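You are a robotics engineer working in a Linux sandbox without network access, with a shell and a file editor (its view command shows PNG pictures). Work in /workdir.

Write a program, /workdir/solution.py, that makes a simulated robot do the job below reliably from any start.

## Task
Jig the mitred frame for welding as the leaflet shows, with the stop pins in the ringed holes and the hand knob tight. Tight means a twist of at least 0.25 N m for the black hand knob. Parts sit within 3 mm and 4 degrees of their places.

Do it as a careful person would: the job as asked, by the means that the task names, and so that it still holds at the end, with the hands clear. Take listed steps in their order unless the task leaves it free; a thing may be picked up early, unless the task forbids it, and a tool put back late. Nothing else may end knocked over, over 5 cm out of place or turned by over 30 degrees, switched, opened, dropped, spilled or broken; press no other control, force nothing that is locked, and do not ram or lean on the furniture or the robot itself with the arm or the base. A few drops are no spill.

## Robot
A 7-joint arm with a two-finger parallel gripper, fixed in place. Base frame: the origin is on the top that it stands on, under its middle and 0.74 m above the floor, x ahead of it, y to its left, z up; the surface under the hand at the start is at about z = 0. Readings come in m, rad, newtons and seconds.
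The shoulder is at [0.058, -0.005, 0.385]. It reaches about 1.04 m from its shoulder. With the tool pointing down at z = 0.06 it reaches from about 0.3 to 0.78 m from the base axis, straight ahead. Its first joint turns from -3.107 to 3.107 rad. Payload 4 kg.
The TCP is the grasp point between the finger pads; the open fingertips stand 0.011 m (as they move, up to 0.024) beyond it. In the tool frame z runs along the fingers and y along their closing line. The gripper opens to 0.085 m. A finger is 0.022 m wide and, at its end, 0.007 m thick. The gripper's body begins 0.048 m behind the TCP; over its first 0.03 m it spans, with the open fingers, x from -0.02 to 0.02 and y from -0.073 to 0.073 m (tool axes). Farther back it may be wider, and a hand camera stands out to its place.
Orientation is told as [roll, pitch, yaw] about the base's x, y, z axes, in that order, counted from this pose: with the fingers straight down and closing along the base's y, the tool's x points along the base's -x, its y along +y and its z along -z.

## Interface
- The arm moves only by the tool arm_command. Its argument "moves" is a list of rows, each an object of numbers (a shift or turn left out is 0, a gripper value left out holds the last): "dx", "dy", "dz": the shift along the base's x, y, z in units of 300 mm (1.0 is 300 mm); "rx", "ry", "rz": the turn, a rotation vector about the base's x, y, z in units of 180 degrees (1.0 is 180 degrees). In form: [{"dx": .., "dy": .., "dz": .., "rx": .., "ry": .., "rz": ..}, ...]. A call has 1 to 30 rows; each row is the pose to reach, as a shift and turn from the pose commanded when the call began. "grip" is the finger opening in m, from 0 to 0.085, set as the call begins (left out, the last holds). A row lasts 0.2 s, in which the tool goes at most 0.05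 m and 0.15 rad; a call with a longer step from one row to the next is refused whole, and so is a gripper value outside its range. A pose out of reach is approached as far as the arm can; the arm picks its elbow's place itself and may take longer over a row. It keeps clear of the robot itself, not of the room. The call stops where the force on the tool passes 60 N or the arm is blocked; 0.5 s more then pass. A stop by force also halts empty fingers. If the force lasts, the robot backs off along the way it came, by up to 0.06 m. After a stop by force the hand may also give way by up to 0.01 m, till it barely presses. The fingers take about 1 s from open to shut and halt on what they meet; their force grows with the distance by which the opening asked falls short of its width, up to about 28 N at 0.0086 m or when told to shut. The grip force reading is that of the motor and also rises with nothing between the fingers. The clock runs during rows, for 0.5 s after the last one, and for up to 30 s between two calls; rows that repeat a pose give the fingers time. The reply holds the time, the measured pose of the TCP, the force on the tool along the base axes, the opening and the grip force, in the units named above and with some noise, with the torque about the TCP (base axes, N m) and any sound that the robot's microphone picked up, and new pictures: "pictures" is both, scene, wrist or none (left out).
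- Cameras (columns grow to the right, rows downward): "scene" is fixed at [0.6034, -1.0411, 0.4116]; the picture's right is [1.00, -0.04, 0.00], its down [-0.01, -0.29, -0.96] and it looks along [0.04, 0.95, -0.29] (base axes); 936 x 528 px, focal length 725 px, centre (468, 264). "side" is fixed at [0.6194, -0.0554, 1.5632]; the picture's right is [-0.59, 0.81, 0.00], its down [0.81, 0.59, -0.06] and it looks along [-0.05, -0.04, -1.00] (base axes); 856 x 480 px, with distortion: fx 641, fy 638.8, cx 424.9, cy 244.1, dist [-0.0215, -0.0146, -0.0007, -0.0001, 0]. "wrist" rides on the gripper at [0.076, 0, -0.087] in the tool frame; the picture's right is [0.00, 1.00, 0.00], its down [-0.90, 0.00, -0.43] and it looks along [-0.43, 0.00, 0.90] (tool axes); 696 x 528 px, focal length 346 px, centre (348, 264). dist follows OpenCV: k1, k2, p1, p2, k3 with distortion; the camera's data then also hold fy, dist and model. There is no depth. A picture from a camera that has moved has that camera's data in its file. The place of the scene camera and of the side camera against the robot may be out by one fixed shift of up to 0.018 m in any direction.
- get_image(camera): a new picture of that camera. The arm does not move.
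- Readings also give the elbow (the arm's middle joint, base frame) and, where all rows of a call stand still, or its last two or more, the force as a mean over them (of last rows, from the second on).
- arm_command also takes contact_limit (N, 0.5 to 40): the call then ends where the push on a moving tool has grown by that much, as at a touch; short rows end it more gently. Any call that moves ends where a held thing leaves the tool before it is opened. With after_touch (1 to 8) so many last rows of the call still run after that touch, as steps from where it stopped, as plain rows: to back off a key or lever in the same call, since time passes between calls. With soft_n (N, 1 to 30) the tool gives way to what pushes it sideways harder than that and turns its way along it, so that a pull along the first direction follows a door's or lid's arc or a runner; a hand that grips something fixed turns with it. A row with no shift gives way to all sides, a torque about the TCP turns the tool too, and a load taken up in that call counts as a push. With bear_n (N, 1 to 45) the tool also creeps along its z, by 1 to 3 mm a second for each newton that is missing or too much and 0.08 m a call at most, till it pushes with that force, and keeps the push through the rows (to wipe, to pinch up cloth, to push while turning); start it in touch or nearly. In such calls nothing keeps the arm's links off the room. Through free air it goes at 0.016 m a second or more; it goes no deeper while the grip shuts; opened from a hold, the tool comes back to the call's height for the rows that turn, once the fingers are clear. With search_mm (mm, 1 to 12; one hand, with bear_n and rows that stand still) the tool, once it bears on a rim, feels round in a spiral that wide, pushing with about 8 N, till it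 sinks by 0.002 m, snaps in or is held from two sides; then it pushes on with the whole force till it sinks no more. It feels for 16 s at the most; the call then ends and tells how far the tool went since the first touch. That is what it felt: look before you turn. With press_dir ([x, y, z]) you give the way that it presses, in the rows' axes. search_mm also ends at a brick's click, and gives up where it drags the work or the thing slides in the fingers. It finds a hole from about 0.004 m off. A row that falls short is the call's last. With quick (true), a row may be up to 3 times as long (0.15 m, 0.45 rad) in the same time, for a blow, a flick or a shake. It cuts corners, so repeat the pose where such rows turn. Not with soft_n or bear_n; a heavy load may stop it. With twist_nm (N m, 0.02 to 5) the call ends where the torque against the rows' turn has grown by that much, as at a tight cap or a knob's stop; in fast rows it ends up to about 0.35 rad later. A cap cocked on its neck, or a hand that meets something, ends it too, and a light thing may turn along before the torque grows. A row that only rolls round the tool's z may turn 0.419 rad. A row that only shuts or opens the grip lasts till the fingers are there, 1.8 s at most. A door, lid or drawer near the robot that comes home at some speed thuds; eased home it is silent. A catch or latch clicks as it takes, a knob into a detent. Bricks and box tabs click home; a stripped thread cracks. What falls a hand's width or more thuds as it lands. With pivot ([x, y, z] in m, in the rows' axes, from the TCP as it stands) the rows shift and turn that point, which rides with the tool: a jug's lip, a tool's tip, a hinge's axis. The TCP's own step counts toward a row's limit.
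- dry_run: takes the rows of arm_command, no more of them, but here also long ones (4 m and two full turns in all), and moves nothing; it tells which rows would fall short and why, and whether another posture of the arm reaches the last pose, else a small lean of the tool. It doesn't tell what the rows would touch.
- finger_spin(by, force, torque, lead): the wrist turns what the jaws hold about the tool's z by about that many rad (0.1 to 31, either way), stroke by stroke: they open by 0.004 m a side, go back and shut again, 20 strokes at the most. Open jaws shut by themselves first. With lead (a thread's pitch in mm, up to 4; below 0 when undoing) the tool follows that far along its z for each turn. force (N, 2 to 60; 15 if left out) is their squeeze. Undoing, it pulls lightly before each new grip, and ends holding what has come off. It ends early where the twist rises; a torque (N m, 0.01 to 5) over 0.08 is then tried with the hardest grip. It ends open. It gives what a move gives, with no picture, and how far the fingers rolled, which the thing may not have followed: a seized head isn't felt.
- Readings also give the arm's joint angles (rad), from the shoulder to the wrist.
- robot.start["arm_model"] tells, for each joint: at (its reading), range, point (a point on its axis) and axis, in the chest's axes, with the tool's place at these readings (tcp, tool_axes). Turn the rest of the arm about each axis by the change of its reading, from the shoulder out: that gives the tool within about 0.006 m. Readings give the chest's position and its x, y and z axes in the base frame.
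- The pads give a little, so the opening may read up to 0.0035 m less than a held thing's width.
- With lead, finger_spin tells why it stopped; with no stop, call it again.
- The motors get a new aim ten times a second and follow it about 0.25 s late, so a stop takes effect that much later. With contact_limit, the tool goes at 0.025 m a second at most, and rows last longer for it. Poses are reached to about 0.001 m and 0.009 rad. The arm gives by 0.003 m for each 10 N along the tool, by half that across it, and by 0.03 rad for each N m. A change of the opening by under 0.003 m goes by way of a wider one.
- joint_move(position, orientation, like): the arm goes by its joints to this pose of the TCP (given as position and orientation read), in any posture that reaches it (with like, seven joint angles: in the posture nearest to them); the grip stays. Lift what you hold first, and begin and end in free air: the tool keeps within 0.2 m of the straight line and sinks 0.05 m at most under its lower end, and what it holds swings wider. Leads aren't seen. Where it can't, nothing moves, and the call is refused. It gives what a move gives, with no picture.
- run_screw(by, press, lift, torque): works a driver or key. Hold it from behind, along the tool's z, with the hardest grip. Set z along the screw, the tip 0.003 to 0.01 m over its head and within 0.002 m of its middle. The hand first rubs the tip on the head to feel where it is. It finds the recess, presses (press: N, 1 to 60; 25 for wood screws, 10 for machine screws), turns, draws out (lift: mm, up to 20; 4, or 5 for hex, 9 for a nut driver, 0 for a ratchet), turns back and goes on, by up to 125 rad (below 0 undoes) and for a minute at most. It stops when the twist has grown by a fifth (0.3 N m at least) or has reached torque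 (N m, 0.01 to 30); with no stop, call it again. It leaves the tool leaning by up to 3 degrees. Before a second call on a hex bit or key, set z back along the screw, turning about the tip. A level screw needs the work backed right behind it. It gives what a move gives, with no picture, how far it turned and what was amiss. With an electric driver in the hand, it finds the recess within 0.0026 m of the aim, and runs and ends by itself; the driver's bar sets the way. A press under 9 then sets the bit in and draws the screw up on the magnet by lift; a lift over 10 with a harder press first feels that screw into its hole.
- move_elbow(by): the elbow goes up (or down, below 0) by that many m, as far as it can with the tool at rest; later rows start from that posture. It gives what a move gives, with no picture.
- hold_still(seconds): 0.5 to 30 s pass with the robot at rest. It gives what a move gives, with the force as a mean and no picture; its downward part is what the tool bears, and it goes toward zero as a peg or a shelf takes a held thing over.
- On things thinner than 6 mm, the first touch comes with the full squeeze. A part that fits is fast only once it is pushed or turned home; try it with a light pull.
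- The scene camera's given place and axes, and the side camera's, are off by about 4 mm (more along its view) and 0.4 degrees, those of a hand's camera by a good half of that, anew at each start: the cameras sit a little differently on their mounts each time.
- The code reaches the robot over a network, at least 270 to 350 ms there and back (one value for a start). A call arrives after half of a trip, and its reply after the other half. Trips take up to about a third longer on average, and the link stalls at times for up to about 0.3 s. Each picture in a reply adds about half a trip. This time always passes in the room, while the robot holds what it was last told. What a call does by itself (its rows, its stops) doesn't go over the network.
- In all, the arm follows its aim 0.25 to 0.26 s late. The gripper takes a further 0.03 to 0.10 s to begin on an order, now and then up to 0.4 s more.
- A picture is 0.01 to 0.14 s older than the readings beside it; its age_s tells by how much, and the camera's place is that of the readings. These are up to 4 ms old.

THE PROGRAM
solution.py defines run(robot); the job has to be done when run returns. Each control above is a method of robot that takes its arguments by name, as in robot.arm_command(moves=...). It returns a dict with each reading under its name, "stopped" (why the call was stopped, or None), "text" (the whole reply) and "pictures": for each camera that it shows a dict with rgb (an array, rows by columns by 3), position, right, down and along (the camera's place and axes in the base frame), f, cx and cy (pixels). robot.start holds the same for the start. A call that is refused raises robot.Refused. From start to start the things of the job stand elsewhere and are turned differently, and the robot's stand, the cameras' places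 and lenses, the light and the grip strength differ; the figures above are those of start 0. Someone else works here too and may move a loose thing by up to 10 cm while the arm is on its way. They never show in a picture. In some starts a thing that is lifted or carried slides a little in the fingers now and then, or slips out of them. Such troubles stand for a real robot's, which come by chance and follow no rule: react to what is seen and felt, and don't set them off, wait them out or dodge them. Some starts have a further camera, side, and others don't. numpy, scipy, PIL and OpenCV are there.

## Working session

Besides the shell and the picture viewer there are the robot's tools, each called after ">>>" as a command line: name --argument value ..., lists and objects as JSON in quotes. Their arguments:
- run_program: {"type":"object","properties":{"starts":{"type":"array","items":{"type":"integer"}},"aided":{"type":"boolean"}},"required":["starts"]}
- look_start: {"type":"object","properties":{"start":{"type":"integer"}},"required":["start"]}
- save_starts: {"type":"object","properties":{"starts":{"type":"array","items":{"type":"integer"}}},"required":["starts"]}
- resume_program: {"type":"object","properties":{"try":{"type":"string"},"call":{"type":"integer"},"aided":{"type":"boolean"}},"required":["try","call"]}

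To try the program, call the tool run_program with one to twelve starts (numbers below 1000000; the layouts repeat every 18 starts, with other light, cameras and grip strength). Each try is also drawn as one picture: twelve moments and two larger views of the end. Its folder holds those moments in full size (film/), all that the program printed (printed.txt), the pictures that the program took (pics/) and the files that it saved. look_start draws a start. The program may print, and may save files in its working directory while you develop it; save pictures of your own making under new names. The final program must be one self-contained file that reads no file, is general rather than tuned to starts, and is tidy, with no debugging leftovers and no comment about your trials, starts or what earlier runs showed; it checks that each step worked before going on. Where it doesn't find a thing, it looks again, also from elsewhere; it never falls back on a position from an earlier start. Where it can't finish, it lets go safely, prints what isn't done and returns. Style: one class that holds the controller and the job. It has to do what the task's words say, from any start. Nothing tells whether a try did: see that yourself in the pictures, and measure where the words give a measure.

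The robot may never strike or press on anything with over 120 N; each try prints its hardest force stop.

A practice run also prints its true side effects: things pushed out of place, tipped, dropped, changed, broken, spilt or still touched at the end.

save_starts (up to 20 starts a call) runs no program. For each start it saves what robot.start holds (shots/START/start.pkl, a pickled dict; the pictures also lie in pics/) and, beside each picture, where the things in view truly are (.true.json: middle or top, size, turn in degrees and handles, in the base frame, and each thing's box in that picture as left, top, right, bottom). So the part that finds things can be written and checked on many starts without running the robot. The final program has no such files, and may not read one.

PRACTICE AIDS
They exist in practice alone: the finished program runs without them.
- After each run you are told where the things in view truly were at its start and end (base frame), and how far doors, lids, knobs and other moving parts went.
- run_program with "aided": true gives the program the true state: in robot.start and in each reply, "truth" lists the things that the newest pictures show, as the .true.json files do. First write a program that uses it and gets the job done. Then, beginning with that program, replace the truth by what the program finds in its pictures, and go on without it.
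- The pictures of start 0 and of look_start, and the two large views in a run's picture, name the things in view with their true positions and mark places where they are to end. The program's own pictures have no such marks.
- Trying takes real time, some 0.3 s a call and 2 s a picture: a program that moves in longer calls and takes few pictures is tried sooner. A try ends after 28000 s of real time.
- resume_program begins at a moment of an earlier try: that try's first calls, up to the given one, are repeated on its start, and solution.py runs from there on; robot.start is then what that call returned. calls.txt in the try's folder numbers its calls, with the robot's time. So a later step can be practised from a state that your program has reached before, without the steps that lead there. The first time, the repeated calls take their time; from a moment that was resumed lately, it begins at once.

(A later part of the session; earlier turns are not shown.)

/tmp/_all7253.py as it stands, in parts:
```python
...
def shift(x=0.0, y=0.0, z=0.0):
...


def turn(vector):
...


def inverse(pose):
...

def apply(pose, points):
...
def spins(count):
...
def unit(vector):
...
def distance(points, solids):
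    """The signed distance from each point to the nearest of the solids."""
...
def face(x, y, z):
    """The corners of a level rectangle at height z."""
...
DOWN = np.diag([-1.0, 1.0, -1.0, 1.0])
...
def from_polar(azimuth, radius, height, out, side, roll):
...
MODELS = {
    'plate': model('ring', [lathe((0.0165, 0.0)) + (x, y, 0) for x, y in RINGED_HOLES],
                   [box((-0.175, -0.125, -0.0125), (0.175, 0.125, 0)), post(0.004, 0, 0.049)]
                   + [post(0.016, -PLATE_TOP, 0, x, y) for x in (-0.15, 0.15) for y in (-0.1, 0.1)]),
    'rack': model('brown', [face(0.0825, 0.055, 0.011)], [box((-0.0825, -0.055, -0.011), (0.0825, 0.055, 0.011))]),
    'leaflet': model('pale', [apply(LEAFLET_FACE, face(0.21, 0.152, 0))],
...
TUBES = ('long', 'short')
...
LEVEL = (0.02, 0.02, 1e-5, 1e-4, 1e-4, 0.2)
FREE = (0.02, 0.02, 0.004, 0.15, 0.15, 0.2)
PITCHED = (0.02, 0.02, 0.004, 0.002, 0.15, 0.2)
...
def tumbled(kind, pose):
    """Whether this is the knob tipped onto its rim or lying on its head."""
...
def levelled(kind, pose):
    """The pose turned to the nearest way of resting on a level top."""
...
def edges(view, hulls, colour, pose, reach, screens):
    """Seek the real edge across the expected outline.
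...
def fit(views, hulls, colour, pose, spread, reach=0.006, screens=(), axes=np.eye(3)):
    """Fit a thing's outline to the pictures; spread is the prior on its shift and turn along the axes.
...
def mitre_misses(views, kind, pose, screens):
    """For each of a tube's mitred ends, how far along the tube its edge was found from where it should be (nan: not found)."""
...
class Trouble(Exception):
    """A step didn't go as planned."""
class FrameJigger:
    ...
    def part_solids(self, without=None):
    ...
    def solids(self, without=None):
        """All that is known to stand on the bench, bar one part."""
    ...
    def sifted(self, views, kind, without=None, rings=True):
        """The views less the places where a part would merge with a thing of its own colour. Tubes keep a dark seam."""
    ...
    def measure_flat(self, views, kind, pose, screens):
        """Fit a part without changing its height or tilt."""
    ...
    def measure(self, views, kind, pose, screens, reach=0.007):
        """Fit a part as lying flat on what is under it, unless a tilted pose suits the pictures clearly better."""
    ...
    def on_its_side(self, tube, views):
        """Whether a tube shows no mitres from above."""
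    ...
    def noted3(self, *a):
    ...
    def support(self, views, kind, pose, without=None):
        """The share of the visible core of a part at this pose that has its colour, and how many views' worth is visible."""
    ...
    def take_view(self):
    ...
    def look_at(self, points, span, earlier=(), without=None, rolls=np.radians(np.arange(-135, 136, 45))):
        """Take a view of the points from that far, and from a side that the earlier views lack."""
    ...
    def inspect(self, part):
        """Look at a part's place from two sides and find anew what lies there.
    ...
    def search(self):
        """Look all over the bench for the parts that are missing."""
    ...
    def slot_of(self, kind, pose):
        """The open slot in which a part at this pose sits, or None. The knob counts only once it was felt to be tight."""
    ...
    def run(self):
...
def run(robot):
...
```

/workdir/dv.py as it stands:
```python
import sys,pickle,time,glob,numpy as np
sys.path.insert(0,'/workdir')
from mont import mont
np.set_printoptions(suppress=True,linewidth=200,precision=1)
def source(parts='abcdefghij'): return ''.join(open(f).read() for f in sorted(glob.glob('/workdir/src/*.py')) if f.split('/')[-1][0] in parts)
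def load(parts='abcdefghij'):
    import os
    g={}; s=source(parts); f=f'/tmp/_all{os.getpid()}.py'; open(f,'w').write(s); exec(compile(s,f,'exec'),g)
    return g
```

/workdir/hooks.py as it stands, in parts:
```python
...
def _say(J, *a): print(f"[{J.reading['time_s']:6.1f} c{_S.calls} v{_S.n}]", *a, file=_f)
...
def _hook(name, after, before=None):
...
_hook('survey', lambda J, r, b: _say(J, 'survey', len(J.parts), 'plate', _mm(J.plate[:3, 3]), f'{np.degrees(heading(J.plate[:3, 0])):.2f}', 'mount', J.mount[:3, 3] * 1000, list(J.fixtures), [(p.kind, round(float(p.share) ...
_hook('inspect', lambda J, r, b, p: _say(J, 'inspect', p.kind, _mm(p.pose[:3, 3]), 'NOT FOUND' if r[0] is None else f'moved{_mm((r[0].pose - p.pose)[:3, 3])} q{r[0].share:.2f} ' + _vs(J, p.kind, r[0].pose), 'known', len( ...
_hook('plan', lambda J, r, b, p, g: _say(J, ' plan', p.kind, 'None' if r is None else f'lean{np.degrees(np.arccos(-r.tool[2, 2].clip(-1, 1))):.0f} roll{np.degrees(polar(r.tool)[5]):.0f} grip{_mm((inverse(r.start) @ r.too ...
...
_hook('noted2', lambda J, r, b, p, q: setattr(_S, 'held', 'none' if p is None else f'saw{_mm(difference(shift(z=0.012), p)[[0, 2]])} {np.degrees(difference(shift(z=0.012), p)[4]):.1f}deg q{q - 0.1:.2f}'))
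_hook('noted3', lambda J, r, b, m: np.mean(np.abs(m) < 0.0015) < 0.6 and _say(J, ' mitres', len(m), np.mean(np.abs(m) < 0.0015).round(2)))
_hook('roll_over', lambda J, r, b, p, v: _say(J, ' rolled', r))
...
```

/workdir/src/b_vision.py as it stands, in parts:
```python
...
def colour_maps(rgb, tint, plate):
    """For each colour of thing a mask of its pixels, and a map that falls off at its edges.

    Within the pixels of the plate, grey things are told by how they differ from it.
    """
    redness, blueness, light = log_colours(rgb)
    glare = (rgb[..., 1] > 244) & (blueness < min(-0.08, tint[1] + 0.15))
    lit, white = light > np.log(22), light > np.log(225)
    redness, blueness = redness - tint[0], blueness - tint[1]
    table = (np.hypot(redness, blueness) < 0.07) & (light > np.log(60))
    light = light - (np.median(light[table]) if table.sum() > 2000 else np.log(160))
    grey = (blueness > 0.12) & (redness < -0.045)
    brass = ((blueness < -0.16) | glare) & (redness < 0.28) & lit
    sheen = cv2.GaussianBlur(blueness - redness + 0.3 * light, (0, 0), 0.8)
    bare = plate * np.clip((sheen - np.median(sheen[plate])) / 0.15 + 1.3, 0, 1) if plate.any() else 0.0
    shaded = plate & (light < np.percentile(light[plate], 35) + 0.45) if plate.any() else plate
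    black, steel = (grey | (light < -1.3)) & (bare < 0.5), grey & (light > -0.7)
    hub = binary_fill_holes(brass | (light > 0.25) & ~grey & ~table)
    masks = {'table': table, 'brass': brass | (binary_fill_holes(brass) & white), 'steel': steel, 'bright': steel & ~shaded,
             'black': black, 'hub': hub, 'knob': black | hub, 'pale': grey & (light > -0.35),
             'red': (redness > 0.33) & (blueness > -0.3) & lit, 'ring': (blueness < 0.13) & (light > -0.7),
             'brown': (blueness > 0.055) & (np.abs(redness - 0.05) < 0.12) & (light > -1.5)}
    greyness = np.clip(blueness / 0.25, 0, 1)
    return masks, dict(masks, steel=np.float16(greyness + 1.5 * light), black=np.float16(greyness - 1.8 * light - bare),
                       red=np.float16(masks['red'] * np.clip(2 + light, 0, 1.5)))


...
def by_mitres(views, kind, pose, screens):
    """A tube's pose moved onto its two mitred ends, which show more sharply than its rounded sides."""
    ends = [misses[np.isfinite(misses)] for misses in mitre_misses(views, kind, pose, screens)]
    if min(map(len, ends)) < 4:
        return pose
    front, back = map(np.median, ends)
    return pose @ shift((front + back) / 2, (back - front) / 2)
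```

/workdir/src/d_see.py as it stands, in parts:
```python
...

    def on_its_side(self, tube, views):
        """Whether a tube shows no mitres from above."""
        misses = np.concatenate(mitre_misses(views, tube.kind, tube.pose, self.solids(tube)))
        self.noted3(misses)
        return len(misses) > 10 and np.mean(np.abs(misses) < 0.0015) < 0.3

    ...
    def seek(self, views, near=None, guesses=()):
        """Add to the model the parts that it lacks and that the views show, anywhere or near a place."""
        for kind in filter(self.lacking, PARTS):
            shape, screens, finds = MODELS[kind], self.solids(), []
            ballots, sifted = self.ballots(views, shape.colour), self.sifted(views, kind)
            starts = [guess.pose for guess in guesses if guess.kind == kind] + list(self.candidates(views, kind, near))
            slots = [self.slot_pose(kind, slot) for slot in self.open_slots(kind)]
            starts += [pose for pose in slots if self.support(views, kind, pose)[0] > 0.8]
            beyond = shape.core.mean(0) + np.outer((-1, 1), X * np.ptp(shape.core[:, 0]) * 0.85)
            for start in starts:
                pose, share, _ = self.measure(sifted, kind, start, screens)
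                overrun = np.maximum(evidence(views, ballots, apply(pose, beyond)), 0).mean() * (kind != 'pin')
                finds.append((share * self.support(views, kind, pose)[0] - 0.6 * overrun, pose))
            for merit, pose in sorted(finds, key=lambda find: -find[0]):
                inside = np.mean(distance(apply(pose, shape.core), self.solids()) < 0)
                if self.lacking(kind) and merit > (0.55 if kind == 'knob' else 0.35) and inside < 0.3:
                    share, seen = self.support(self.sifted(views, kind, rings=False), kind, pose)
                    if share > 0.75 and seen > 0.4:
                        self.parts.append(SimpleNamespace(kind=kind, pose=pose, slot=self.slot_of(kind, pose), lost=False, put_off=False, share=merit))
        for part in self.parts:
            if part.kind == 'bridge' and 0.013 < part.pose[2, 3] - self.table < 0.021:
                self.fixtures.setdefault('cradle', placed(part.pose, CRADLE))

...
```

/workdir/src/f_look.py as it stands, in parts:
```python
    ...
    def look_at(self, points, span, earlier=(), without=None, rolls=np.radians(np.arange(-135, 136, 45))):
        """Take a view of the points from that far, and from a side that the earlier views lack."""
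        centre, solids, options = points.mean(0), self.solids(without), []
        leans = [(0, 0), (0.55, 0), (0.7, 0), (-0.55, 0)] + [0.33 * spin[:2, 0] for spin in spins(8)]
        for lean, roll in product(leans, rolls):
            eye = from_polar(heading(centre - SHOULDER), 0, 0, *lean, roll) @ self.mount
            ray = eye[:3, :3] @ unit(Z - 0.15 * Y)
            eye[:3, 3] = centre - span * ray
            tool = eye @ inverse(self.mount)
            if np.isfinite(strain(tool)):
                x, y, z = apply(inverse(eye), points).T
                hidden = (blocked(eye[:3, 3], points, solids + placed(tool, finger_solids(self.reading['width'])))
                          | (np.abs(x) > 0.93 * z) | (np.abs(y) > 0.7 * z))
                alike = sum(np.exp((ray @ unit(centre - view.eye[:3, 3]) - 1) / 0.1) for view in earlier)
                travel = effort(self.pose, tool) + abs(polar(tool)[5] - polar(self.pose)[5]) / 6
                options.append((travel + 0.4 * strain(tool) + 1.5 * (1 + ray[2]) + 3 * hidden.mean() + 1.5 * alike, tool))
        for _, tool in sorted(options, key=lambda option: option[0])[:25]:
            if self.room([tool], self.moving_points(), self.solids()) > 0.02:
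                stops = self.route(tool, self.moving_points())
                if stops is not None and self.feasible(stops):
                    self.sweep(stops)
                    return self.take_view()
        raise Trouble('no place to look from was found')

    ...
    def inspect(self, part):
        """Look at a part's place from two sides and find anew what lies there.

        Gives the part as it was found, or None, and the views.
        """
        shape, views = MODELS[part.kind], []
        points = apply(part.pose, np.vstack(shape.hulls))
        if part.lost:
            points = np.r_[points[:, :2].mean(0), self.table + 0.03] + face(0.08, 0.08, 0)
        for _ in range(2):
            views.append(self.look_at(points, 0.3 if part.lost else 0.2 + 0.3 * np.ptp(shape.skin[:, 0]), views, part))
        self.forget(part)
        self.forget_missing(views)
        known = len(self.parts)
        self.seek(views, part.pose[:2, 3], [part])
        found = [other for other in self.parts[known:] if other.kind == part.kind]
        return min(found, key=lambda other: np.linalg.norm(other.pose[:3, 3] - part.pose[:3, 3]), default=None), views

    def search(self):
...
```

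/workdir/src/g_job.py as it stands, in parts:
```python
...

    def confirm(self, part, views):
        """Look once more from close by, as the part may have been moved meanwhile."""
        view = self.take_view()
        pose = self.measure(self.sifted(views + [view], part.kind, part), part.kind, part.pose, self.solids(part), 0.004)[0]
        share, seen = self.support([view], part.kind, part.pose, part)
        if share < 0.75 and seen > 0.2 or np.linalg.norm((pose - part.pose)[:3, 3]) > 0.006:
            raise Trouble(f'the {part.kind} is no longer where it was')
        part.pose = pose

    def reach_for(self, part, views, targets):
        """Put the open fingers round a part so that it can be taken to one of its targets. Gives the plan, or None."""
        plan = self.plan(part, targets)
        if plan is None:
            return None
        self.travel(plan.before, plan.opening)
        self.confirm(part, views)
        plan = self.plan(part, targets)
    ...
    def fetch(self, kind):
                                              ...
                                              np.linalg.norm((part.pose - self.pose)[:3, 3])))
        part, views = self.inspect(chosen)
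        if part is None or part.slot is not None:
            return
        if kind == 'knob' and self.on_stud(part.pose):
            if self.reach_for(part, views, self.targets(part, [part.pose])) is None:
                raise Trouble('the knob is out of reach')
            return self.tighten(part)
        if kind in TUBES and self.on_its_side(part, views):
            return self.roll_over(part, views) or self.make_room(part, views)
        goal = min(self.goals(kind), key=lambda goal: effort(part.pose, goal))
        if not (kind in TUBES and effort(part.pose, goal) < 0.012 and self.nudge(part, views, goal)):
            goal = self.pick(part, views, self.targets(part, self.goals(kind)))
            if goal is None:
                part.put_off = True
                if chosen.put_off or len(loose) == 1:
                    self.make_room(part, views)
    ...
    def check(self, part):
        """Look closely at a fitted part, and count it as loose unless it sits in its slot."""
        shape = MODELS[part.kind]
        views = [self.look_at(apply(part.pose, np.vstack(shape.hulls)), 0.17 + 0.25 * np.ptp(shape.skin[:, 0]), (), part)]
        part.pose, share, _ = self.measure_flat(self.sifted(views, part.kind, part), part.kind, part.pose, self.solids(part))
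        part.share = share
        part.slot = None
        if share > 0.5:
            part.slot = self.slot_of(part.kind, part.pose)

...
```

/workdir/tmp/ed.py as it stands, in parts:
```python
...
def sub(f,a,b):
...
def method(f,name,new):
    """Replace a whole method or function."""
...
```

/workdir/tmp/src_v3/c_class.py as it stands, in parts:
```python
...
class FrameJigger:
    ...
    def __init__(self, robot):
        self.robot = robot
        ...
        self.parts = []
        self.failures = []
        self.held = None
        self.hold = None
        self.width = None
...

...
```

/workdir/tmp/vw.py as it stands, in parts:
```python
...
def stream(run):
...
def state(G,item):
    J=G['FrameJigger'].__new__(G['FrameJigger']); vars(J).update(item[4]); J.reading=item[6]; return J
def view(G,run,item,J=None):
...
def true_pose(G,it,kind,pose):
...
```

```bash
cd /workdir/tmp; rm -rf src_v4; cp -r ../src src_v4; cat > e1.py <<'E'
from ed import *
sub(B,"""    glare = (rgb[..., 1] > 244) & (blueness < min(-0.08, tint[1] + 0.15))
    lit, white = light > np.log(22), light > np.log(225)
""","""    lit, white, creamy = light > np.log(22), light > np.log(225), blueness < min(-0.08, tint[1] + 0.15)
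""")
sub(B,"""    grey = (blueness > 0.12) & (redness < -0.045)
""","""    grey = (blueness > 0.12) & (redness < -0.045)
    glare = creamy & (rgb[..., 1] > np.where(light > 0.3, 228, 244))
""")
method(B,'mitre_misses','''
def end_misses(views, hulls, pose, screens):
    """For each end of a tube, how far along the tube its edge was found from where it should be (nan: not found)."""
    found = [edges(view, hulls, 'steel', pose, 0.003, screens) for view in views]
    points, directions, misses = (np.concatenate([one[i] for one in found]) for i in range(3))
    x, y, _ = apply(inverse(pose), points).T
    ends = [(x * end > 0) & (np.abs(y) < 0.008) for end in (1, -1)]
    return [misses[end] / (directions[end] @ pose[:3, 0]) for end in ends]


def end_share(views, hulls, pose, screens):
    """The share of a tube's ends that lies on edges; an end out of sight counts half."""
    return np.mean([np.mean(np.abs(misses) < 0.0015) if len(misses) > 3 else 0.5
                    for misses in end_misses(views, hulls, pose, screens)])
''')
sub(B,"mitre_misses(views, kind, pose, screens)]","end_misses(views, MODELS[kind].hulls, pose, screens)]")
method(D,'on_its_side','''
    def refit_tube(self, tube, views):
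        """Fit a tube whose mitres aren't where they should be from many starts, also as lying on its side."""
        mitres, screens, fits = MODELS[tube.kind].hulls, self.solids(tube), []
        self.noted3(end_share(views, mitres, tube.pose, screens))
        if end_share(views, mitres, tube.pose, screens) > 0.55:
            return
        sides = [[face(mitres[0][:, 0].max() - cut, 0.0113, 0.0123)] for cut in (0, 0.0226)]
        looks = [(mitres, spin) for spin in spins(2)] + [(side, np.eye(4)) for side in sides]
        for (hulls, spin), slide, pitch in product(looks, np.linspace(-0.036, 0.036, 7), (0, 0.2, -0.2)):
            start = tube.pose @ shift(slide) @ turn(Y * pitch) @ spin
            pose, share, _ = fit(views, hulls, 'steel', start, PITCHED, 0.007, screens, start[:3, :3])
            fits.append((share + 0.5 * end_share(views, hulls, pose, screens) + 0.08 * (hulls is mitres), pose, hulls is not mitres))
        self.fits_ = fits
        _, tube.pose, tube.on_side = max(fits, key=lambda one: one[0])
        if not tube.on_side:
            tube.pose = self.measure(views, tube.kind, tube.pose, screens, 0.004)[0]
''')
sub(D,"lost=False, put_off=False, share=merit","lost=False, put_off=False, on_side=False, share=merit")
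sub(F,"""        found = [other for other in self.parts[known:] if other.kind == part.kind]
        return min(found, key=lambda other: np.linalg.norm(other.pose[:3, 3] - part.pose[:3, 3]), default=None), views
""","""        found = min((other for other in self.parts[known:] if other.kind == part.kind),
                    key=lambda other: np.linalg.norm(other.pose[:3, 3] - part.pose[:3, 3]), default=None)
        if found and found.kind in TUBES and found.slot is None:
            self.refit_tube(found, views)
        return found, views
""")
sub(F,"""        centre, solids, options = points.mean(0), self.solids(without), []
""","""        centre, solids, options = points.mean(0), self.solids(without), []
        _, extents, axes = np.linalg.svd(points - centre, full_matrices=False)
        across = np.eye(3) - np.outer(axes[0], axes[0]) * (extents[0] > 4 * extents[1])
""")
sub(F,"alike = sum(np.exp((ray @ unit(centre - view.eye[:3, 3]) - 1) / 0.1) for view in earlier)",
 "alike = sum(np.exp((unit(across @ ray) @ unit(across @ (centre - view.eye[:3, 3])) - 1) / 0.1) for view in earlier)")
sub(F,'''from a side that the earlier views lack."""''','''from a side that the earlier views lack. A bar's sides lie across it."""''')
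method(G,'confirm','''
    def confirm(self, part, views):
        """Look once more from close by, as the part may have been moved meanwhile.

        Where it was doubted before and yet found again, the views from farther off are trusted.
        """
        view, pose = self.take_view(), part.pose
        if not part.on_side:
            pose = self.measure(self.sifted(views + [view], part.kind, part), part.kind, pose, self.solids(part), 0.004)[0]
        share, seen = self.support([view], part.kind, part.pose, part)
        if (share > 0.75 or seen < 0.2) and np.linalg.norm((pose - part.pose)[:3, 3]) < 0.006:
            part.pose = pose
        elif sum(np.linalg.norm((doubt - part.pose)[:3, 3]) < 0.012 for doubt in self.doubts) < 2:
            self.doubts.append(part.pose)
            raise Trouble(f'the {part.kind} is no longer where it was')
''')
sub(C,"        self.failures = []\n","        self.failures = []\n        self.doubts = []\n")
sub(G,"if kind in TUBES and self.on_its_side(part, views):","if part.on_side:")
sub(H,"""_hook('noted3', lambda J, r, b, m: np.mean(np.abs(m) < 0.0015) < 0.6 and _say(J, ' mitres', len(m), np.mean(np.abs(m) < 0.0015).round(2)))""",
 """_hook('noted3', lambda J, r, b, m: m < 0.7 and _say(J, ' mitres', m.round(2)))""")
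sub(H,"""q{r[0].share:.2f} '""","""q{r[0].share:.2f} {"SIDE " * r[0].on_side}'""")
E
python3 e1.py
cat > t15.py <<'E'
# replay every tube inspection: python3 t15.py run...
from vw import *
import re,time
G=dv.load(); globals().update(G)
np.set_printoptions(suppress=True,precision=1,linewidth=200)
for r in sys.argv[1:]:
    S=stream(r)
    for line in open(f'/workdir/runs/{r}/dev.txt'):
        m=re.search(r'v(\d+)\] inspect (long|short) \(([^)]*)\) moved\(([^)]*)\)',line)
        if not m: continue
        n=int(m[1]); kind=m[2]; J=state(G,S[n-1])
        for p in J.parts: p.on_side=False; p.put_off=False
        part=min([p for p in J.parts if p.kind==kind],key=lambda p:np.linalg.norm(p.pose[:3,3]*1000-eval(m[3])))
        V=[view(G,r,S[k-1],J) for k in (n-1,n)]; it=iter(V)
        J.look_at=lambda *a,**k: next(it); e=[]; J.noted3=e.append; J.fits_=None
        t0=time.time(); f,_=J.inspect(part)
        if f is None: print(r,n,kind,'NOT FOUND'); continue
        t=true_pose(G,S[n-1],kind,f.pose)
        print(r,n,kind,f'q{f.share:.2f} ends',np.round(e,2).tolist(),'SIDE' if f.on_side else 'flat','err',(f.pose[:3,3]-t['centre'])@f.pose[:3,:3]*1000,f'pitch {np.degrees(np.arcsin(abs(f.pose[2,0]))):.0f} true tilt',t['tilt'],t['foot_top_z'],
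          [round(max(x[0] for x in J.fits_ if x[2]==s),2) for s in (False,True)] if J.fits_ else '',f'{time.time()-t0:.1f}s')
E
python3 t15.py 019_start77 019_start81 017_start38 017_start42 015_start36
```

```text
019_start77 56 long q0.82 ends [1.0] flat err [0.3 0.4 0. ] pitch 0 true tilt 0 [0.0, 0.025]  0.5s
019_start77 59 long q0.65 ends [0.25] SIDE err [-1.2  2.4 -1.4] pitch 16 true tilt 78 [0.001, 0.103] [np.float64(0.94), np.float64(1.07)] 5.5s
019_start77 61 long q0.61 ends [0.06] flat err [-17.1  -1.8   3. ] pitch 0 true tilt 78 [0.001, 0.103] [np.float64(1.04), np.float64(0.91)] 5.2s
019_start77 64 long q0.48 ends [0.0] SIDE err [-23.3   2.7  -4.1] pitch 15 true tilt 78 [0.001, 0.103] [np.float64(0.66), np.float64(0.7)] 5.0s
019_start77 67 long q0.60 ends [0.03] SIDE err [-0.4  2.2  5.3] pitch 13 true tilt 78 [0.001, 0.103] [np.float64(0.94), np.float64(1.0)] 4.9s
019_start77 70 long q0.50 ends [0.02] SIDE err [-22.8   3.4  -4.8] pitch 15 true tilt 78 [0.001, 0.103] [np.float64(0.67), np.float64(0.69)] 5.2s
019_start77 73 long q0.61 ends [0.0] flat err [-17.1  -1.7   3. ] pitch 0 true tilt 78 [0.001, 0.103] [np.float64(1.04), np.float64(0.95)] 5.6s
019_start81 45 long q0.68 ends [1.0] flat err [-0.2  1.  -0.2] pitch 0 true tilt 0 [0.0, 0.025]  0.5s
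019_start81 48 long q0.36 ends [0.0] flat err [-0.4 -1.1  2.2] pitch 10 true tilt 10 [-0.002, 0.067] [np.float64(1.33), np.float64(1.02)] 5.5s
019_start81 50 long q0.87 ends [0.61] flat err [-1.5 -0.4 -1.5] pitch 9 true tilt 10 [-0.002, 0.067]  0.5s
019_start81 54 long q0.80 ends [0.78] flat err [-0.2 -0.1 -0.2] pitch 0 true tilt 0 [0.0, 0.025]  0.5s
019_start81 60 short q0.73 ends [0.93] flat err [-0.6  0.  -0.2] pitch 0 true tilt 0 [0.0, 0.025]  0.5s
019_start81 63 short q0.81 ends [0.65] flat err [ 1.4  2.6 -2.5] pitch 20 true tilt 157 [-0.001, 0.086]  0.5s
019_start81 65 short q0.88 ends [0.86] flat err [-0.   2.6 -0.3] pitch 21 true tilt 157 [-0.001, 0.086]  0.5s
019_start81 69 short q0.63 ends [1.0] flat err [-0.1  0.9 -0.2] pitch 0 true tilt 0 [0.0, 0.025]  0.5s
017_start38 16 short q0.78 ends [0.79] flat err [-0.2  0.4 -0.2] pitch 0 true tilt 0 [0.0, 0.025]  0.5s
017_start38 19 short q0.66 ends [1.0] flat err [ 0.9  0.6 -0.2] pitch 0 true tilt 0 [0.0, 0.025]  0.5s
017_start38 22 short q0.87 ends [1.0] flat err [-0.2  0.8 -0.2] pitch 0 true tilt 0 [0.0, 0.025]  0.5s
017_start38 25 short q0.51 ends [0.11] SIDE err [-1.6 -2.1 -8. ] pitch 7 true tilt 90 [0.0, 0.025] [np.float64(0.76), np.float64(0.98)] 4.6s
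017_start38 28 short q0.67 ends [1.0] flat err [-1.2  0.9 -0.2] pitch 0 true tilt 180 [0.0, 0.025]  0.5s
017_start38 31 short q0.65 ends [0.07] SIDE err [-24.2  -2.7 -10. ] pitch 6 true tilt 90 [0.0, 0.025] [np.float64(0.78), np.float64(0.99)] 4.8s
017_start42 16 long q0.84 ends [0.89] flat err [ 1.  -0.3 -0.4] pitch 0 true tilt 0 [0.0, 0.025]  0.5s
017_start42 19 long q0.78 ends [0.85] flat err [-0.5  1.3 -0.4] pitch 0 true tilt 0 [0.0, 0.025]  0.6s
017_start42 22 long q0.49 ends [0.18] SIDE err [  0.1  -3.1 -10.2] pitch 0 true tilt 90 [0.0, 0.025] [np.float64(0.85), np.float64(0.98)] 5.4s
017_start42 25 long q0.67 ends [0.91] flat err [-0.3  0.5 -0.4] pitch 0 true tilt 180 [0.0, 0.025]  0.5s
017_start42 28 long q0.47 ends [0.17] SIDE err [ 0.6 -2.3 -9.4] pitch 1 true tilt 90 [0.0, 0.025] [np.float64(0.81), np.float64(0.95)] 5.5s
017_start42 31 long q0.61 ends [1.0] flat err [ 0.2  1.4 -0.4] pitch 0 true tilt 180 [0.0, 0.025]  0.5s
015_start36 16 long q0.78 ends [1.0] flat err [-1.1  1.  -1. ] pitch 0 true tilt 0 [0.0, 0.025]  0.5s
015_start36 19 long q0.63 ends [1.0] flat err [ 0.  -0.1 -1. ] pitch 0 true tilt 0 [0.0, 0.025]  0.5s
015_start36 21 long q0.73 ends [1.0] flat err [ 0.6  0.7 -1. ] pitch 0 true tilt 0 [0.0, 0.025]  0.5s
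015_start36 23 long q0.82 ends [0.74] flat err [-0.7  1.5 -3. ] pitch 0 true tilt 0 [0.0, 0.025]  0.5s
015_start36 26 long q0.82 ends [1.0] flat err [-0.1 -0.2 -1. ] pitch 0 true tilt 0 [0.0, 0.025]  0.5s
015_start36 29 long q0.73 ends [1.0] flat err [-1.1  0.7 -1. ] pitch 0 true tilt 0 [0.0, 0.025]  0.5s
015_start36 32 long q0.57 ends [0.1] SIDE err [-2.   1.8  0.8] pitch 1 true tilt 90 [0.0, 0.025] [np.float64(0.79), np.float64(0.92)] 5.7s
015_start36 35 long q0.58 ends [0.02] SIDE err [ 0.2  1.3 -3.1] pitch 0 true tilt 90 [0.0, 0.025] [np.float64(0.84), np.float64(1.06)] 5.4s
015_start36 38 long q0.53 ends [0.16] SIDE err [-1.1 -1.1 -4.1] pitch 0 true tilt 90 [0.0, 0.025] [np.float64(0.77), np.float64(0.93)] 5.5s
015_start36 41 long q0.53 ends [0.13] SIDE err [-1.2 -1.1 -4.1] pitch 1 true tilt 90 [0.0, 0.025] [np.float64(0.78), np.float64(0.9)] 5.7s
015_start36 44 long q0.63 ends [0.1] SIDE err [ 1.5  0.9 -3.1] pitch 0 true tilt 90 [0.0, 0.025] [np.float64(0.81), np.float64(0.98)] 6.4s
015_start36 48 short q0.82 ends [0.86] flat err [ 0.4 -0.  -1. ] pitch 0 true tilt 0 [0.0, 0.025]  0.6s
015_start36 52 short q0.67 ends [1.0] flat err [-1.1  0.2 -1. ] pitch 0 true tilt 0 [0.0, 0.025]  0.5s
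015_start36 55 short q0.75 ends [1.0] flat err [-0.2  0.5 -1. ] pitch 0 true tilt 0 [0.0, 0.025]  0.5s
015_start36 58 short q0.90 ends [0.85] flat err [-0.   0.4 -1. ] pitch 0 true tilt 0 [0.0, 0.025]  0.5s
015_start36 61 short q0.89 ends [0.83] flat err [-0.  -0.1 -1. ] pitch 0 true tilt 0 [0.0, 0.025]  0.6s
```

```bash
cd /workdir/tmp; cat > e1.py <<'E'
from ed import *
method(D,'measure','''
    def grounded(self, kind, pose):
        """The nearest pose in which a part lies flat on something."""
        flat = levelled(kind, pose)
        lowest = apply(flat, MODELS[kind].skin)[:, 2].min() - self.table
        return shift(z=min(MODELS[kind].floors, key=lambda z: abs(z - lowest)) - lowest) @ flat

    def sunk(self, kind, pose):
        return apply(pose, MODELS[kind].skin)[:, 2].min() < self.table - 0.005

    def measure(self, views, kind, pose, screens, reach=0.007):
        """Fit a part as lying flat on what is under it, unless a tilted pose suits the pictures clearly better."""
        shape = MODELS[kind]
        if tumbled(kind, pose):
            return fit(views, shape.hulls, shape.colour, pose, LEVEL, reach, screens)
        free = fit(views, shape.hulls, shape.colour, pose, PITCHED if kind in TUBES else FREE, reach, screens, pose[:3, :3])
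        flat = self.measure_flat(views, kind, self.grounded(kind, free[0]), screens)
        tilted = np.ptp(apply(free[0], shape.core) - apply(levelled(kind, free[0]), shape.core), axis=0).max() > 0.004
        better = flat[1] < 0.7 and free[1] > flat[1] + (0.15 if tilted else 0.3)
        return free if better and not self.sunk(kind, free[0]) else flat
''')
method(D,'refit_tube','''
    def refit_tube(self, tube, views):
        """Fit a tube whose mitres aren't where they should be from many starts, also as lying on its side."""
        mitres, screens, fits = MODELS[tube.kind].hulls, self.solids(tube), []
        self.noted3(end_share(views, mitres, tube.pose, screens))
        if end_share(views, mitres, tube.pose, screens) > 0.55:
            return
        looks = [(mitres, spin) for spin in spins(2)]
        looks += [([face(mitres[0][:, 0].max() - cut, 0.0113, 0.0123)], np.eye(4)) for cut in (0, 0.0226)]
        lies = [(self.grounded(tube.kind, tube.pose), LEVEL)] + [(tube.pose @ turn(Y * pitch), PITCHED) for pitch in (0, 0.2, -0.2)]
        for (hulls, spin), (lie, spread), slide in product(looks, lies, np.linspace(-0.036, 0.036, 7)):
            start = lie @ shift(slide) @ spin
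            pose, share, _ = fit(views, hulls, 'steel', start, spread, 0.007, screens, start[:3, :3])
            if not self.sunk(tube.kind, pose):
                merit = share + 0.5 * end_share(views, hulls, pose, screens) + 0.1 * (spread is LEVEL)
                fits.append((merit + 0.04 * (hulls is mitres), pose, hulls is not mitres))
        self.fits_ = fits
        _, tube.pose, tube.on_side = max(fits, key=lambda one: one[0])
''')
E
python3 e1.py; python3 t15.py 019_start77 019_start81 017_start38 017_start42 015_start36 | grep "np.float\|NOT" | sed 's/np.float64//g'
```

```text
019_start77 59 long q0.65 ends [0.25] SIDE err [-1.1  2.1  1.6] pitch 15 true tilt 78 [0.001, 0.103] [(0.9), (1.07)] 8.4s
019_start77 61 long q0.61 ends [0.06] flat err [-8.4 -1.8  3. ] pitch 0 true tilt 78 [0.001, 0.103] [(1.05), (0.96)] 8.4s
019_start77 64 long q0.48 ends [0.0] SIDE err [-23.3   2.8  -4.3] pitch 15 true tilt 78 [0.001, 0.103] [(0.68), (0.7)] 8.3s
019_start77 67 long q0.60 ends [0.03] SIDE err [-4.2  1.8  3. ] pitch 0 true tilt 78 [0.001, 0.103] [(0.93), (1.02)] 7.7s
019_start77 70 long q0.50 ends [0.02] SIDE err [-22.8   3.4  -4.8] pitch 15 true tilt 78 [0.001, 0.103] [(0.67), (0.69)] 7.6s
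019_start77 73 long q0.61 ends [0.0] flat err [-7.8 -1.7  3. ] pitch 0 true tilt 78 [0.001, 0.103] [(1.03), (0.95)] 7.8s
019_start81 48 long q0.36 ends [0.0] flat err [-0.3 -1.2  1.8] pitch 10 true tilt 10 [-0.002, 0.067] [(1.28), (1.02)] 6.5s
017_start38 25 short q0.51 ends [0.11] SIDE err [-2.1 -1.1 -0.2] pitch 0 true tilt 90 [0.0, 0.025] [(0.75), (1.0)] 4.2s
017_start38 31 short q0.65 ends [0.07] SIDE err [ 0.1 -1.4 -0.2] pitch 0 true tilt 90 [0.0, 0.025] [(0.83), (1.39)] 4.1s
017_start42 22 long q0.49 ends [0.18] SIDE err [-1.7 -1.  -0.4] pitch 0 true tilt 90 [0.0, 0.025] [(0.75), (0.9)] 4.6s
017_start42 28 long q0.47 ends [0.17] SIDE err [-1.2 -1.4 -0.4] pitch 0 true tilt 90 [0.0, 0.025] [(0.72), (0.81)] 4.9s
015_start36 32 long q0.57 ends [0.1] SIDE err [-1.7  1.5 -1. ] pitch 0 true tilt 90 [0.0, 0.025] [(0.79), (0.99)] 5.8s
015_start36 35 long q0.58 ends [0.02] SIDE err [ 0.3  1.3 -3.1] pitch 0 true tilt 90 [0.0, 0.025] [(0.8), (1.05)] 4.7s
015_start36 38 long q0.53 ends [0.16] SIDE err [-2.1 -1.  -1. ] pitch 0 true tilt 90 [0.0, 0.025] [(0.78), (0.91)] 4.7s
015_start36 41 long q0.53 ends [0.13] SIDE err [-2.1  0.4 -1. ] pitch 0 true tilt 90 [0.0, 0.025] [(0.79), (0.92)] 4.7s
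015_start36 44 long q0.63 ends [0.1] SIDE err [ 1.9 -1.  -1. ] pitch 0 true tilt 90 [0.0, 0.025] [(0.84), (1.1)] 5.4s
```

```bash
cd /workdir/tmp; cat > t16.py <<'E'
from vw import *
import re,time
G=dv.load(); globals().update(G)
np.set_printoptions(suppress=True,precision=1,linewidth=200)
for r in sys.argv[1:]:
    S=stream(r); out=[]
    for line in open(f'/workdir/runs/{r}/dev.txt'):
        m=re.search(r'v(\d+)\] +(check (long|short)|verified)',line)
        if not m: continue
        n=int(m[1]); J=state(G,S[n-1])
        V=[view(G,r,S[k-1],J) for k in ((n-1,n) if m[2]=='verified' else (n,))]
        row=[]
        for p in J.parts:
            if p.kind in TUBES and p.slot is not None:
                pose,q,_=J.measure_flat(V,p.kind,p.pose,J.solids(p))
                if m[2]=='verified' or p.kind==m[3]: row.append(f"{p.kind[0]}{end_share(V,MODELS[p.kind].hulls,pose,J.solids(p)):.2f}")
        print(r,n,m[2],*row)
E
python3 t16.py 019_start81 018_start54 013_start21 013_start22
```

```text
019_start81 43 verified
019_start81 52 check long l1.00
019_start81 56 check long l0.75 l1.00
019_start81 58 verified l1.00 l1.00
019_start81 67 check short s1.00
019_start81 71 check short s0.50 s1.00
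019_start81 73 verified l0.83 l0.82 s0.91 s0.60
019_start81 85 verified l0.38 l0.28 s0.00 s0.60
018_start54 56 verified
018_start54 60 check long l1.00
018_start54 64 check long l1.00
018_start54 71 check long l1.00 l1.00
018_start54 75 verified l1.00 l1.00
018_start54 79 check short s0.94
018_start54 83 check short s0.50 s0.38
018_start54 85 verified l0.51 l0.34 s0.74 s0.20
018_start54 92 verified l0.70 l0.10 s0.47 s0.34
013_start21 51 verified
013_start21 56 check long l1.00
013_start21 61 check long l0.75 l1.00
013_start21 65 check long l0.75 l1.00
013_start21 67 verified l0.66 l0.98
013_start21 72 check short s1.00
013_start21 86 check short s0.50 s1.00
013_start21 88 verified l0.54 l0.90 s0.71 s0.57
013_start21 95 verified l0.54 l0.98 s0.69 s0.60
013_start21 104 verified l0.54 l0.51 s0.66 s0.50
013_start22 40 verified
013_start22 45 check long l1.00
013_start22 52 check long l1.00 l1.00
013_start22 56 check long l1.00 l1.00
013_start22 60 check long l1.00 l1.00
013_start22 62 verified l0.87 l1.00
013_start22 67 check short s0.75
013_start22 80 check short s0.25 s1.00
013_start22 82 verified l0.47 l0.93 s0.34 s0.97
013_start22 89 verified l0.47 l0.95 s0.49 s0.97
013_start22 95 verified l0.47 l0.93 s0.33 s0.97
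```

```bash
cd /workdir/tmp; cat > e1.py <<'E'
from ed import *
sub(D,"""        if end_share(views, mitres, tube.pose, screens) > 0.55:
            return
""","""        if self.shows_mitres(tube, views):
            return
""")
sub(D,"""    def refit_tube(self""",'''    def shows_mitres(self, tube, views):
        """Whether a tube's mitres show where they should, or can't as both ends butt against other tubes."""
        mitres = MODELS[tube.kind].hulls
        return (distance(apply(tube.pose, mitres[0]), self.part_solids(tube)).max() < 0.012
                or end_share(views, mitres, tube.pose, self.solids(tube)) > 0.55)

    def refit_tube(self''')
sub(D,"""        self.noted3(end_share(views, mitres, tube.pose, screens))
        if self.shows_mitres(tube, views):
            return
""","""        self.noted3(end_share(views, mitres, tube.pose, screens))
""")
sub(D,"""Fit a tube whose mitres aren't where they should be from many starts""","""Fit a tube anew from many starts""")
sub(D,"""        _, tube.pose, tube.on_side = max(fits, key=lambda one: one[0])
""","""        (_, tube.pose, tube.on_side), tube.slot = max(fits, key=lambda one: one[0]), None
        if not tube.on_side:
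            tube.slot = self.slot_of(tube.kind, tube.pose)
""")
sub(F,"if found and found.kind in TUBES and found.slot is None:","if found and found.kind in TUBES and not self.shows_mitres(found, views):")
sub(G,"""        if share > 0.5:
            part.slot = self.slot_of(part.kind, part.pose)""","""        if share > 0.5 and (part.kind != 'long' or self.shows_mitres(part, views)):
            part.slot = self.slot_of(part.kind, part.pose)""")
E
python3 e1.py; python3 t15.py 013_start21 013_start22 018_start54 018_start59| sed 's/np.float64//g'
cat > t17.py <<'E'
from vw import *
G=dv.load(); globals().update(G)
np.set_printoptions(suppress=True,precision=2,linewidth=200)
r='019_start77'; S=stream(r); J=state(G,S[59])
p=min([p for p in J.parts if p.kind=='long'],key=lambda p:np.linalg.norm(p.pose[:2,3]-(0.5,0.05)))
J.feasible=lambda s:True
def sweep(stops):
    P=from_polar(*stops[-1]); J.reading=dict(J.reading,position=P[:3,3],orientation=Rotation.from_matrix((P@DOWN)[:3,:3]).as_euler('xyz'))
J.sweep=sweep; J.take_view=lambda:SimpleNamespace(eye=J.pose@J.mount)
V=[]
for _ in range(2):
    V.append(J.look_at(apply(p.pose,MODELS['long'].hulls[0]),0.28,V,p)); print(apply(inverse(p.pose),V[-1].eye[:3,3]))
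E
python3 t17.py
```

```text
[ 0.01 -0.    0.29]
[ 0.02 -0.09  0.28]Traceback (most recent call last):
  File "/workdir/tmp/t15.py", line 16, in <module>
    t0=time.time(); f,_=J.inspect(part)
                        ~~~~~~~~~^^^^^^
  File "/tmp/_all7354.py", line 1169, in inspect
    self.seek(views, part.pose[:2, 3], [part])
    ~~~~~~~~~^^^^^^^^^^^^^^^^^^^^^^^^^^^^^^^^^
  File "/tmp/_all7354.py", line 890, in seek
    self.parts.append(SimpleNamespace(kind=kind, pose=pose, slot=self.slot_of(kind, pose), lost=False, put_off=False, on_side=False, share=merit))
                                                                 ~~~~~~~~~~~~^^^^^^^^^^^^
  File "/tmp/_all7354.py", line 1549, in slot_of
    if np.all(np.abs(error[:3, 3]) < self.leeway(kind)) and aligned > 0.9985:
                                     ~~~~~~~~~~~^^^^^^
  File "/tmp/_all7354.py", line 1542, in leeway
    return np.minimum(HANDLING[kind].leeway * 1.1 ** self.nudges, np.maximum(HANDLING[kind].leeway, 0.002))
                                                     ^^^^^^^^^^^
AttributeError: 'FrameJigger' object has no attribute 'nudges'. Did you mean: 'nudge'?
```

```bash
cd /workdir/tmp; sed -i 's/vars(J).update(item\[4\])/vars(J).update({"nudges":0,"doubts":[],**item[4]})/' vw.py; python3 t15.py 013_start21 013_start22 018_start54 018_start59| sed 's/np.float64//g'; grep -n "SimpleNamespace(kind" *.py ../*.py | cut -c1-200
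```

```text
013_start21 53 long q0.85 ends [] flat err [-0.2  0.5  0.2] pitch 0 true tilt 0 [0.0, 0.025]  0.6s
013_start21 58 long q0.87 ends [] flat err [-0.5 -0.3  0.2] pitch 0 true tilt 0 [0.0, 0.025]  0.5s
013_start21 63 long q0.76 ends [] flat err [ 0.6 -0.1  0.2] pitch 0 true tilt 0 [0.042, 0.067]  0.9s
013_start21 69 short q0.73 ends [] flat err [-0.5  1.   0.2] pitch 0 true tilt 0 [0.0, 0.025]  0.5s
013_start21 74 short q0.69 ends [] flat err [ 1.2 -0.4  0.2] pitch 0 true tilt 0 [0.0, 0.025]  0.5s
013_start21 78 short q0.76 ends [] flat err [-0.5  0.5  0.2] pitch 0 true tilt 0 [0.0, 0.025]  0.5s
013_start21 81 short q0.65 ends [] flat err [ 1.7 -0.3  0.2] pitch 0 true tilt 0 [0.0, 0.025]  0.4s
013_start21 83 short q0.73 ends [] flat err [0.6 0.3 0.2] pitch 0 true tilt 0 [0.0, 0.025]  0.5s
013_start22 42 long q0.81 ends [] flat err [-1.1  0.7 -0.2] pitch 0 true tilt 0 [0.0, 0.025]  0.5s
013_start22 47 long q0.82 ends [] flat err [ 0.1 -0.2 -0.2] pitch 0 true tilt 0 [0.042, 0.067]  0.9s
013_start22 49 long q0.66 ends [] flat err [-0.3  0.4 -0.2] pitch 0 true tilt 0 [0.0, 0.025]  0.5s
013_start22 54 long q0.83 ends [] flat err [-0.9 -0.2 -0.2] pitch 0 true tilt 0 [0.042, 0.067]  0.9s
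013_start22 58 long q0.84 ends [] flat err [-0.2 -0.1 -0.2] pitch 0 true tilt 0 [0.042, 0.067]  0.9s
013_start22 64 short q0.71 ends [] flat err [-0.1  0.5 -0.2] pitch 0 true tilt 0 [0.0, 0.025]  0.6s
013_start22 69 short q0.81 ends [] flat err [ 0.2  0.5 -0.2] pitch 0 true tilt 0 [0.0, 0.025]  1.3s
013_start22 77 short q0.75 ends [] flat err [-0.9  0.  -0.2] pitch 0 true tilt 0 [0.0, 0.025]  0.5s
018_start54 58 long q0.65 ends [] flat err [ 0.1  1.  -0.6] pitch 0 true tilt 0 [0.0, 0.025]  0.6s
018_start54 62 long q0.85 ends [] flat err [-0.3  0.4 -0.6] pitch 0 true tilt 0 [0.042, 0.067]  1.0s
018_start54 66 long q0.65 ends [] flat err [ 0.5  0.7 -0.6] pitch 0 true tilt 0 [0.0, 0.025]  0.6s
018_start54 69 long q0.69 ends [] flat err [ 1.   0.4 -0.6] pitch 0 true tilt 0 [0.0, 0.025]  0.6s
018_start54 75 long q0.83 ends [] flat err [-0.5 -0.1 -0.6] pitch 0 true tilt 0 [0.042, 0.067]  0.7s
018_start54 77 short q0.87 ends [] flat err [ 0.9  0.3 -0.6] pitch 0 true tilt 0 [0.0, 0.025]  0.5s
018_start54 81 short q0.53 ends [] flat err [-0.1  0.8 -0.6] pitch 0 true tilt 0 [0.0, 0.025]  0.5s
e2.py:20:                    self.parts.append(SimpleNamespace(kind=kind, pose=pose, slot=self.slot_of(kind, pose), lost=False, put_off=False, share=merit))
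e2.py:25:                        self.parts.append(SimpleNamespace(kind=kind, pose=pose, slot=self.slot_of(kind, pose), lost=False, put_off=False, share=merit))
p1.py:10:def mk(kind,pose): return SimpleNamespace(kind=kind,pose=pose,slot=None,lost=False,put_off=False,dragged=False,share=1)
../solution.py:859:                        self.parts.append(SimpleNamespace(kind=kind, pose=pose, slot=self.slot_of(kind, pose), lost=False, put_off=False, share=merit))
```

```bash
cd /workdir; sed -i 's/dragged=False/on_side=False/' tmp/p1.py; sed -i "s/^_DROP = .*/_DROP = {'long': 2, 'short': 1, 'bridge': 1, 'knob': 1}/" x_drop.py; python3 build.py x_drop.py
```

```text
1735 lines
```

>>> run_program --starts '[37,56]' --aided true

```text
start 37: the program ran to its end; ended at 1766 s after 884 calls; force stops 0; side effects: none; picture: runs/020_start37/film.png
truly, at the start (base frame, m): stop pin middle [0.483, 0.255, 0.03], turned 179.0 degrees; stop pin middle [0.391, 0.374, 0.03], turned 59.0 degrees; stop pin middle [0.126, 0.312, 0.03], turned 117.0 degrees; stop pin middle [0.555, 0.101, 0.03], turned 160.0 degrees; stop pin middle [0.295, -0.109, 0.03], turned -41.0 degrees; stop pin middle [0.389, 0.21, 0.03], turned -105.0 degrees; long mitred tube middle [0.694, -0.278, 0.013], turned 47.0 degrees; long mitred tube middle [0.835, -0.266, 0.013], turned 56.0 degrees; short mitred tube middle [0.606, -0.16, 0.013], turned 55.0 degrees; short mitred tube middle [0.723, -0.155, 0.013], turned 56.0 degrees; red clamp bridge middle [0.155, 0.198, 0.017], turned -45.0 degrees; black hand knob middle [0.388, -0.143, 0.014], turned -51.0 degrees; fixture leaflet middle [0.732, 0.136, 0.133], turned -43.0 degrees
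truly, at the end (base frame, m): stop pin middle [0.456, 0.146, 0.052], turned 159.0 degrees; stop pin middle [0.349, 0.11, 0.052], turned 40.0 degrees; stop pin middle [0.314, 0.004, 0.052], turned 36.0 degrees; stop pin middle [0.598, 0.004, 0.052], turned 154.0 degrees; stop pin middle [0.562, -0.102, 0.052], turned -35.0 degrees; stop pin middle [0.456, -0.138, 0.052], turned -79.0 degrees; long mitred tube middle [0.509, 0.056, 0.055], turned -45.0 degrees; long mitred tube middle [0.404, -0.05, 0.055], turned 135.0 degrees; short mitred tube middle [0.545, -0.085, 0.055], turned 45.0 degrees; short mitred tube middle [0.368, 0.093, 0.055], turned 45.0 degrees; red clamp bridge middle [0.457, 0.004, 0.072], turned -135.0 degrees; black hand knob middle [0.456, 0.004, 0.091], turned 42.0 degrees; fixture leaflet middle [0.732, 0.136, 0.133], turned -43.0 degrees
the long slipped from the fingers; trying again
the long slipped from the fingers; trying again
the short slipped from the fingers; trying again
the bridge slipped from the fingers; trying again
the knob slipped from the fingers; trying again
the knob can be neither gripped nor pushed; trying again
The frame is jigged and the knob is tight.

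start 56: the program ran to its end; ended at 1043 s after 561 calls; force stops 0; side effects: none; picture: runs/020_start56/film.png
truly, at the start (base frame, m): stop pin middle [0.351, 0.181, 0.031], turned -34.0 degrees; stop pin middle [0.336, 0.304, 0.03], turned -32.0 degrees; stop pin middle [0.244, 0.081, 0.03], turned 51.0 degrees; stop pin middle [0.513, 0.158, 0.03], turned 132.0 degrees; stop pin middle [0.186, 0.337, 0.03], turned 43.0 degrees; stop pin middle [0.277, 0.398, 0.03], turned -72.0 degrees; long mitred tube middle [0.712, -0.259, 0.013], turned 45.0 degrees; long mitred tube middle [0.864, -0.297, 0.013], turned 6.0 degrees; short mitred tube middle [0.599, 0.073, 0.013], turned -45.0 degrees; short mitred tube middle [0.623, -0.212, 0.013], turned -121.0 degrees; red clamp bridge middle [0.155, 0.198, 0.017], turned -45.0 degrees; black hand knob middle [0.375, -0.139, 0.014], turned 21.0 degrees; fixture leaflet middle [0.675, 0.226, 0.133], turned -52.0 degrees
truly, at the end (base frame, m): stop pin middle [0.456, 0.146, 0.052], turned 17.0 degrees; stop pin middle [0.456, -0.138, 0.052], turned -103.0 degrees; stop pin middle [0.349, 0.11, 0.052], turned 87.0 degrees; stop pin middle [0.598, 0.004, 0.052], turned 105.0 degrees; stop pin middle [0.562, -0.102, 0.052], turned -52.0 degrees; stop pin middle [0.314, 0.003, 0.052], turned -138.0 degrees; long mitred tube middle [0.403, -0.049, 0.055], turned -45.0 degrees; long mitred tube middle [0.509, 0.057, 0.055], turned -45.0 degrees; short mitred tube middle [0.367, 0.092, 0.055], turned 45.0 degrees; short mitred tube middle [0.543, -0.085, 0.055], turned -135.0 degrees; red clamp bridge middle [0.372, 0.08, 0.082], turned -97.0 degrees; black hand knob middle [0.375,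 -0.139, 0.014], turned 21.0 degrees; marker pen middle [0.375, 0.573, 0.009], turned -60.0 degrees
the long slipped from the fingers; trying again
the long slipped from the fingers; trying again
the short slipped from the fingers; trying again
the bridge slipped from the fingers; trying again
EXC <run_path>._Abort: dev abort
```

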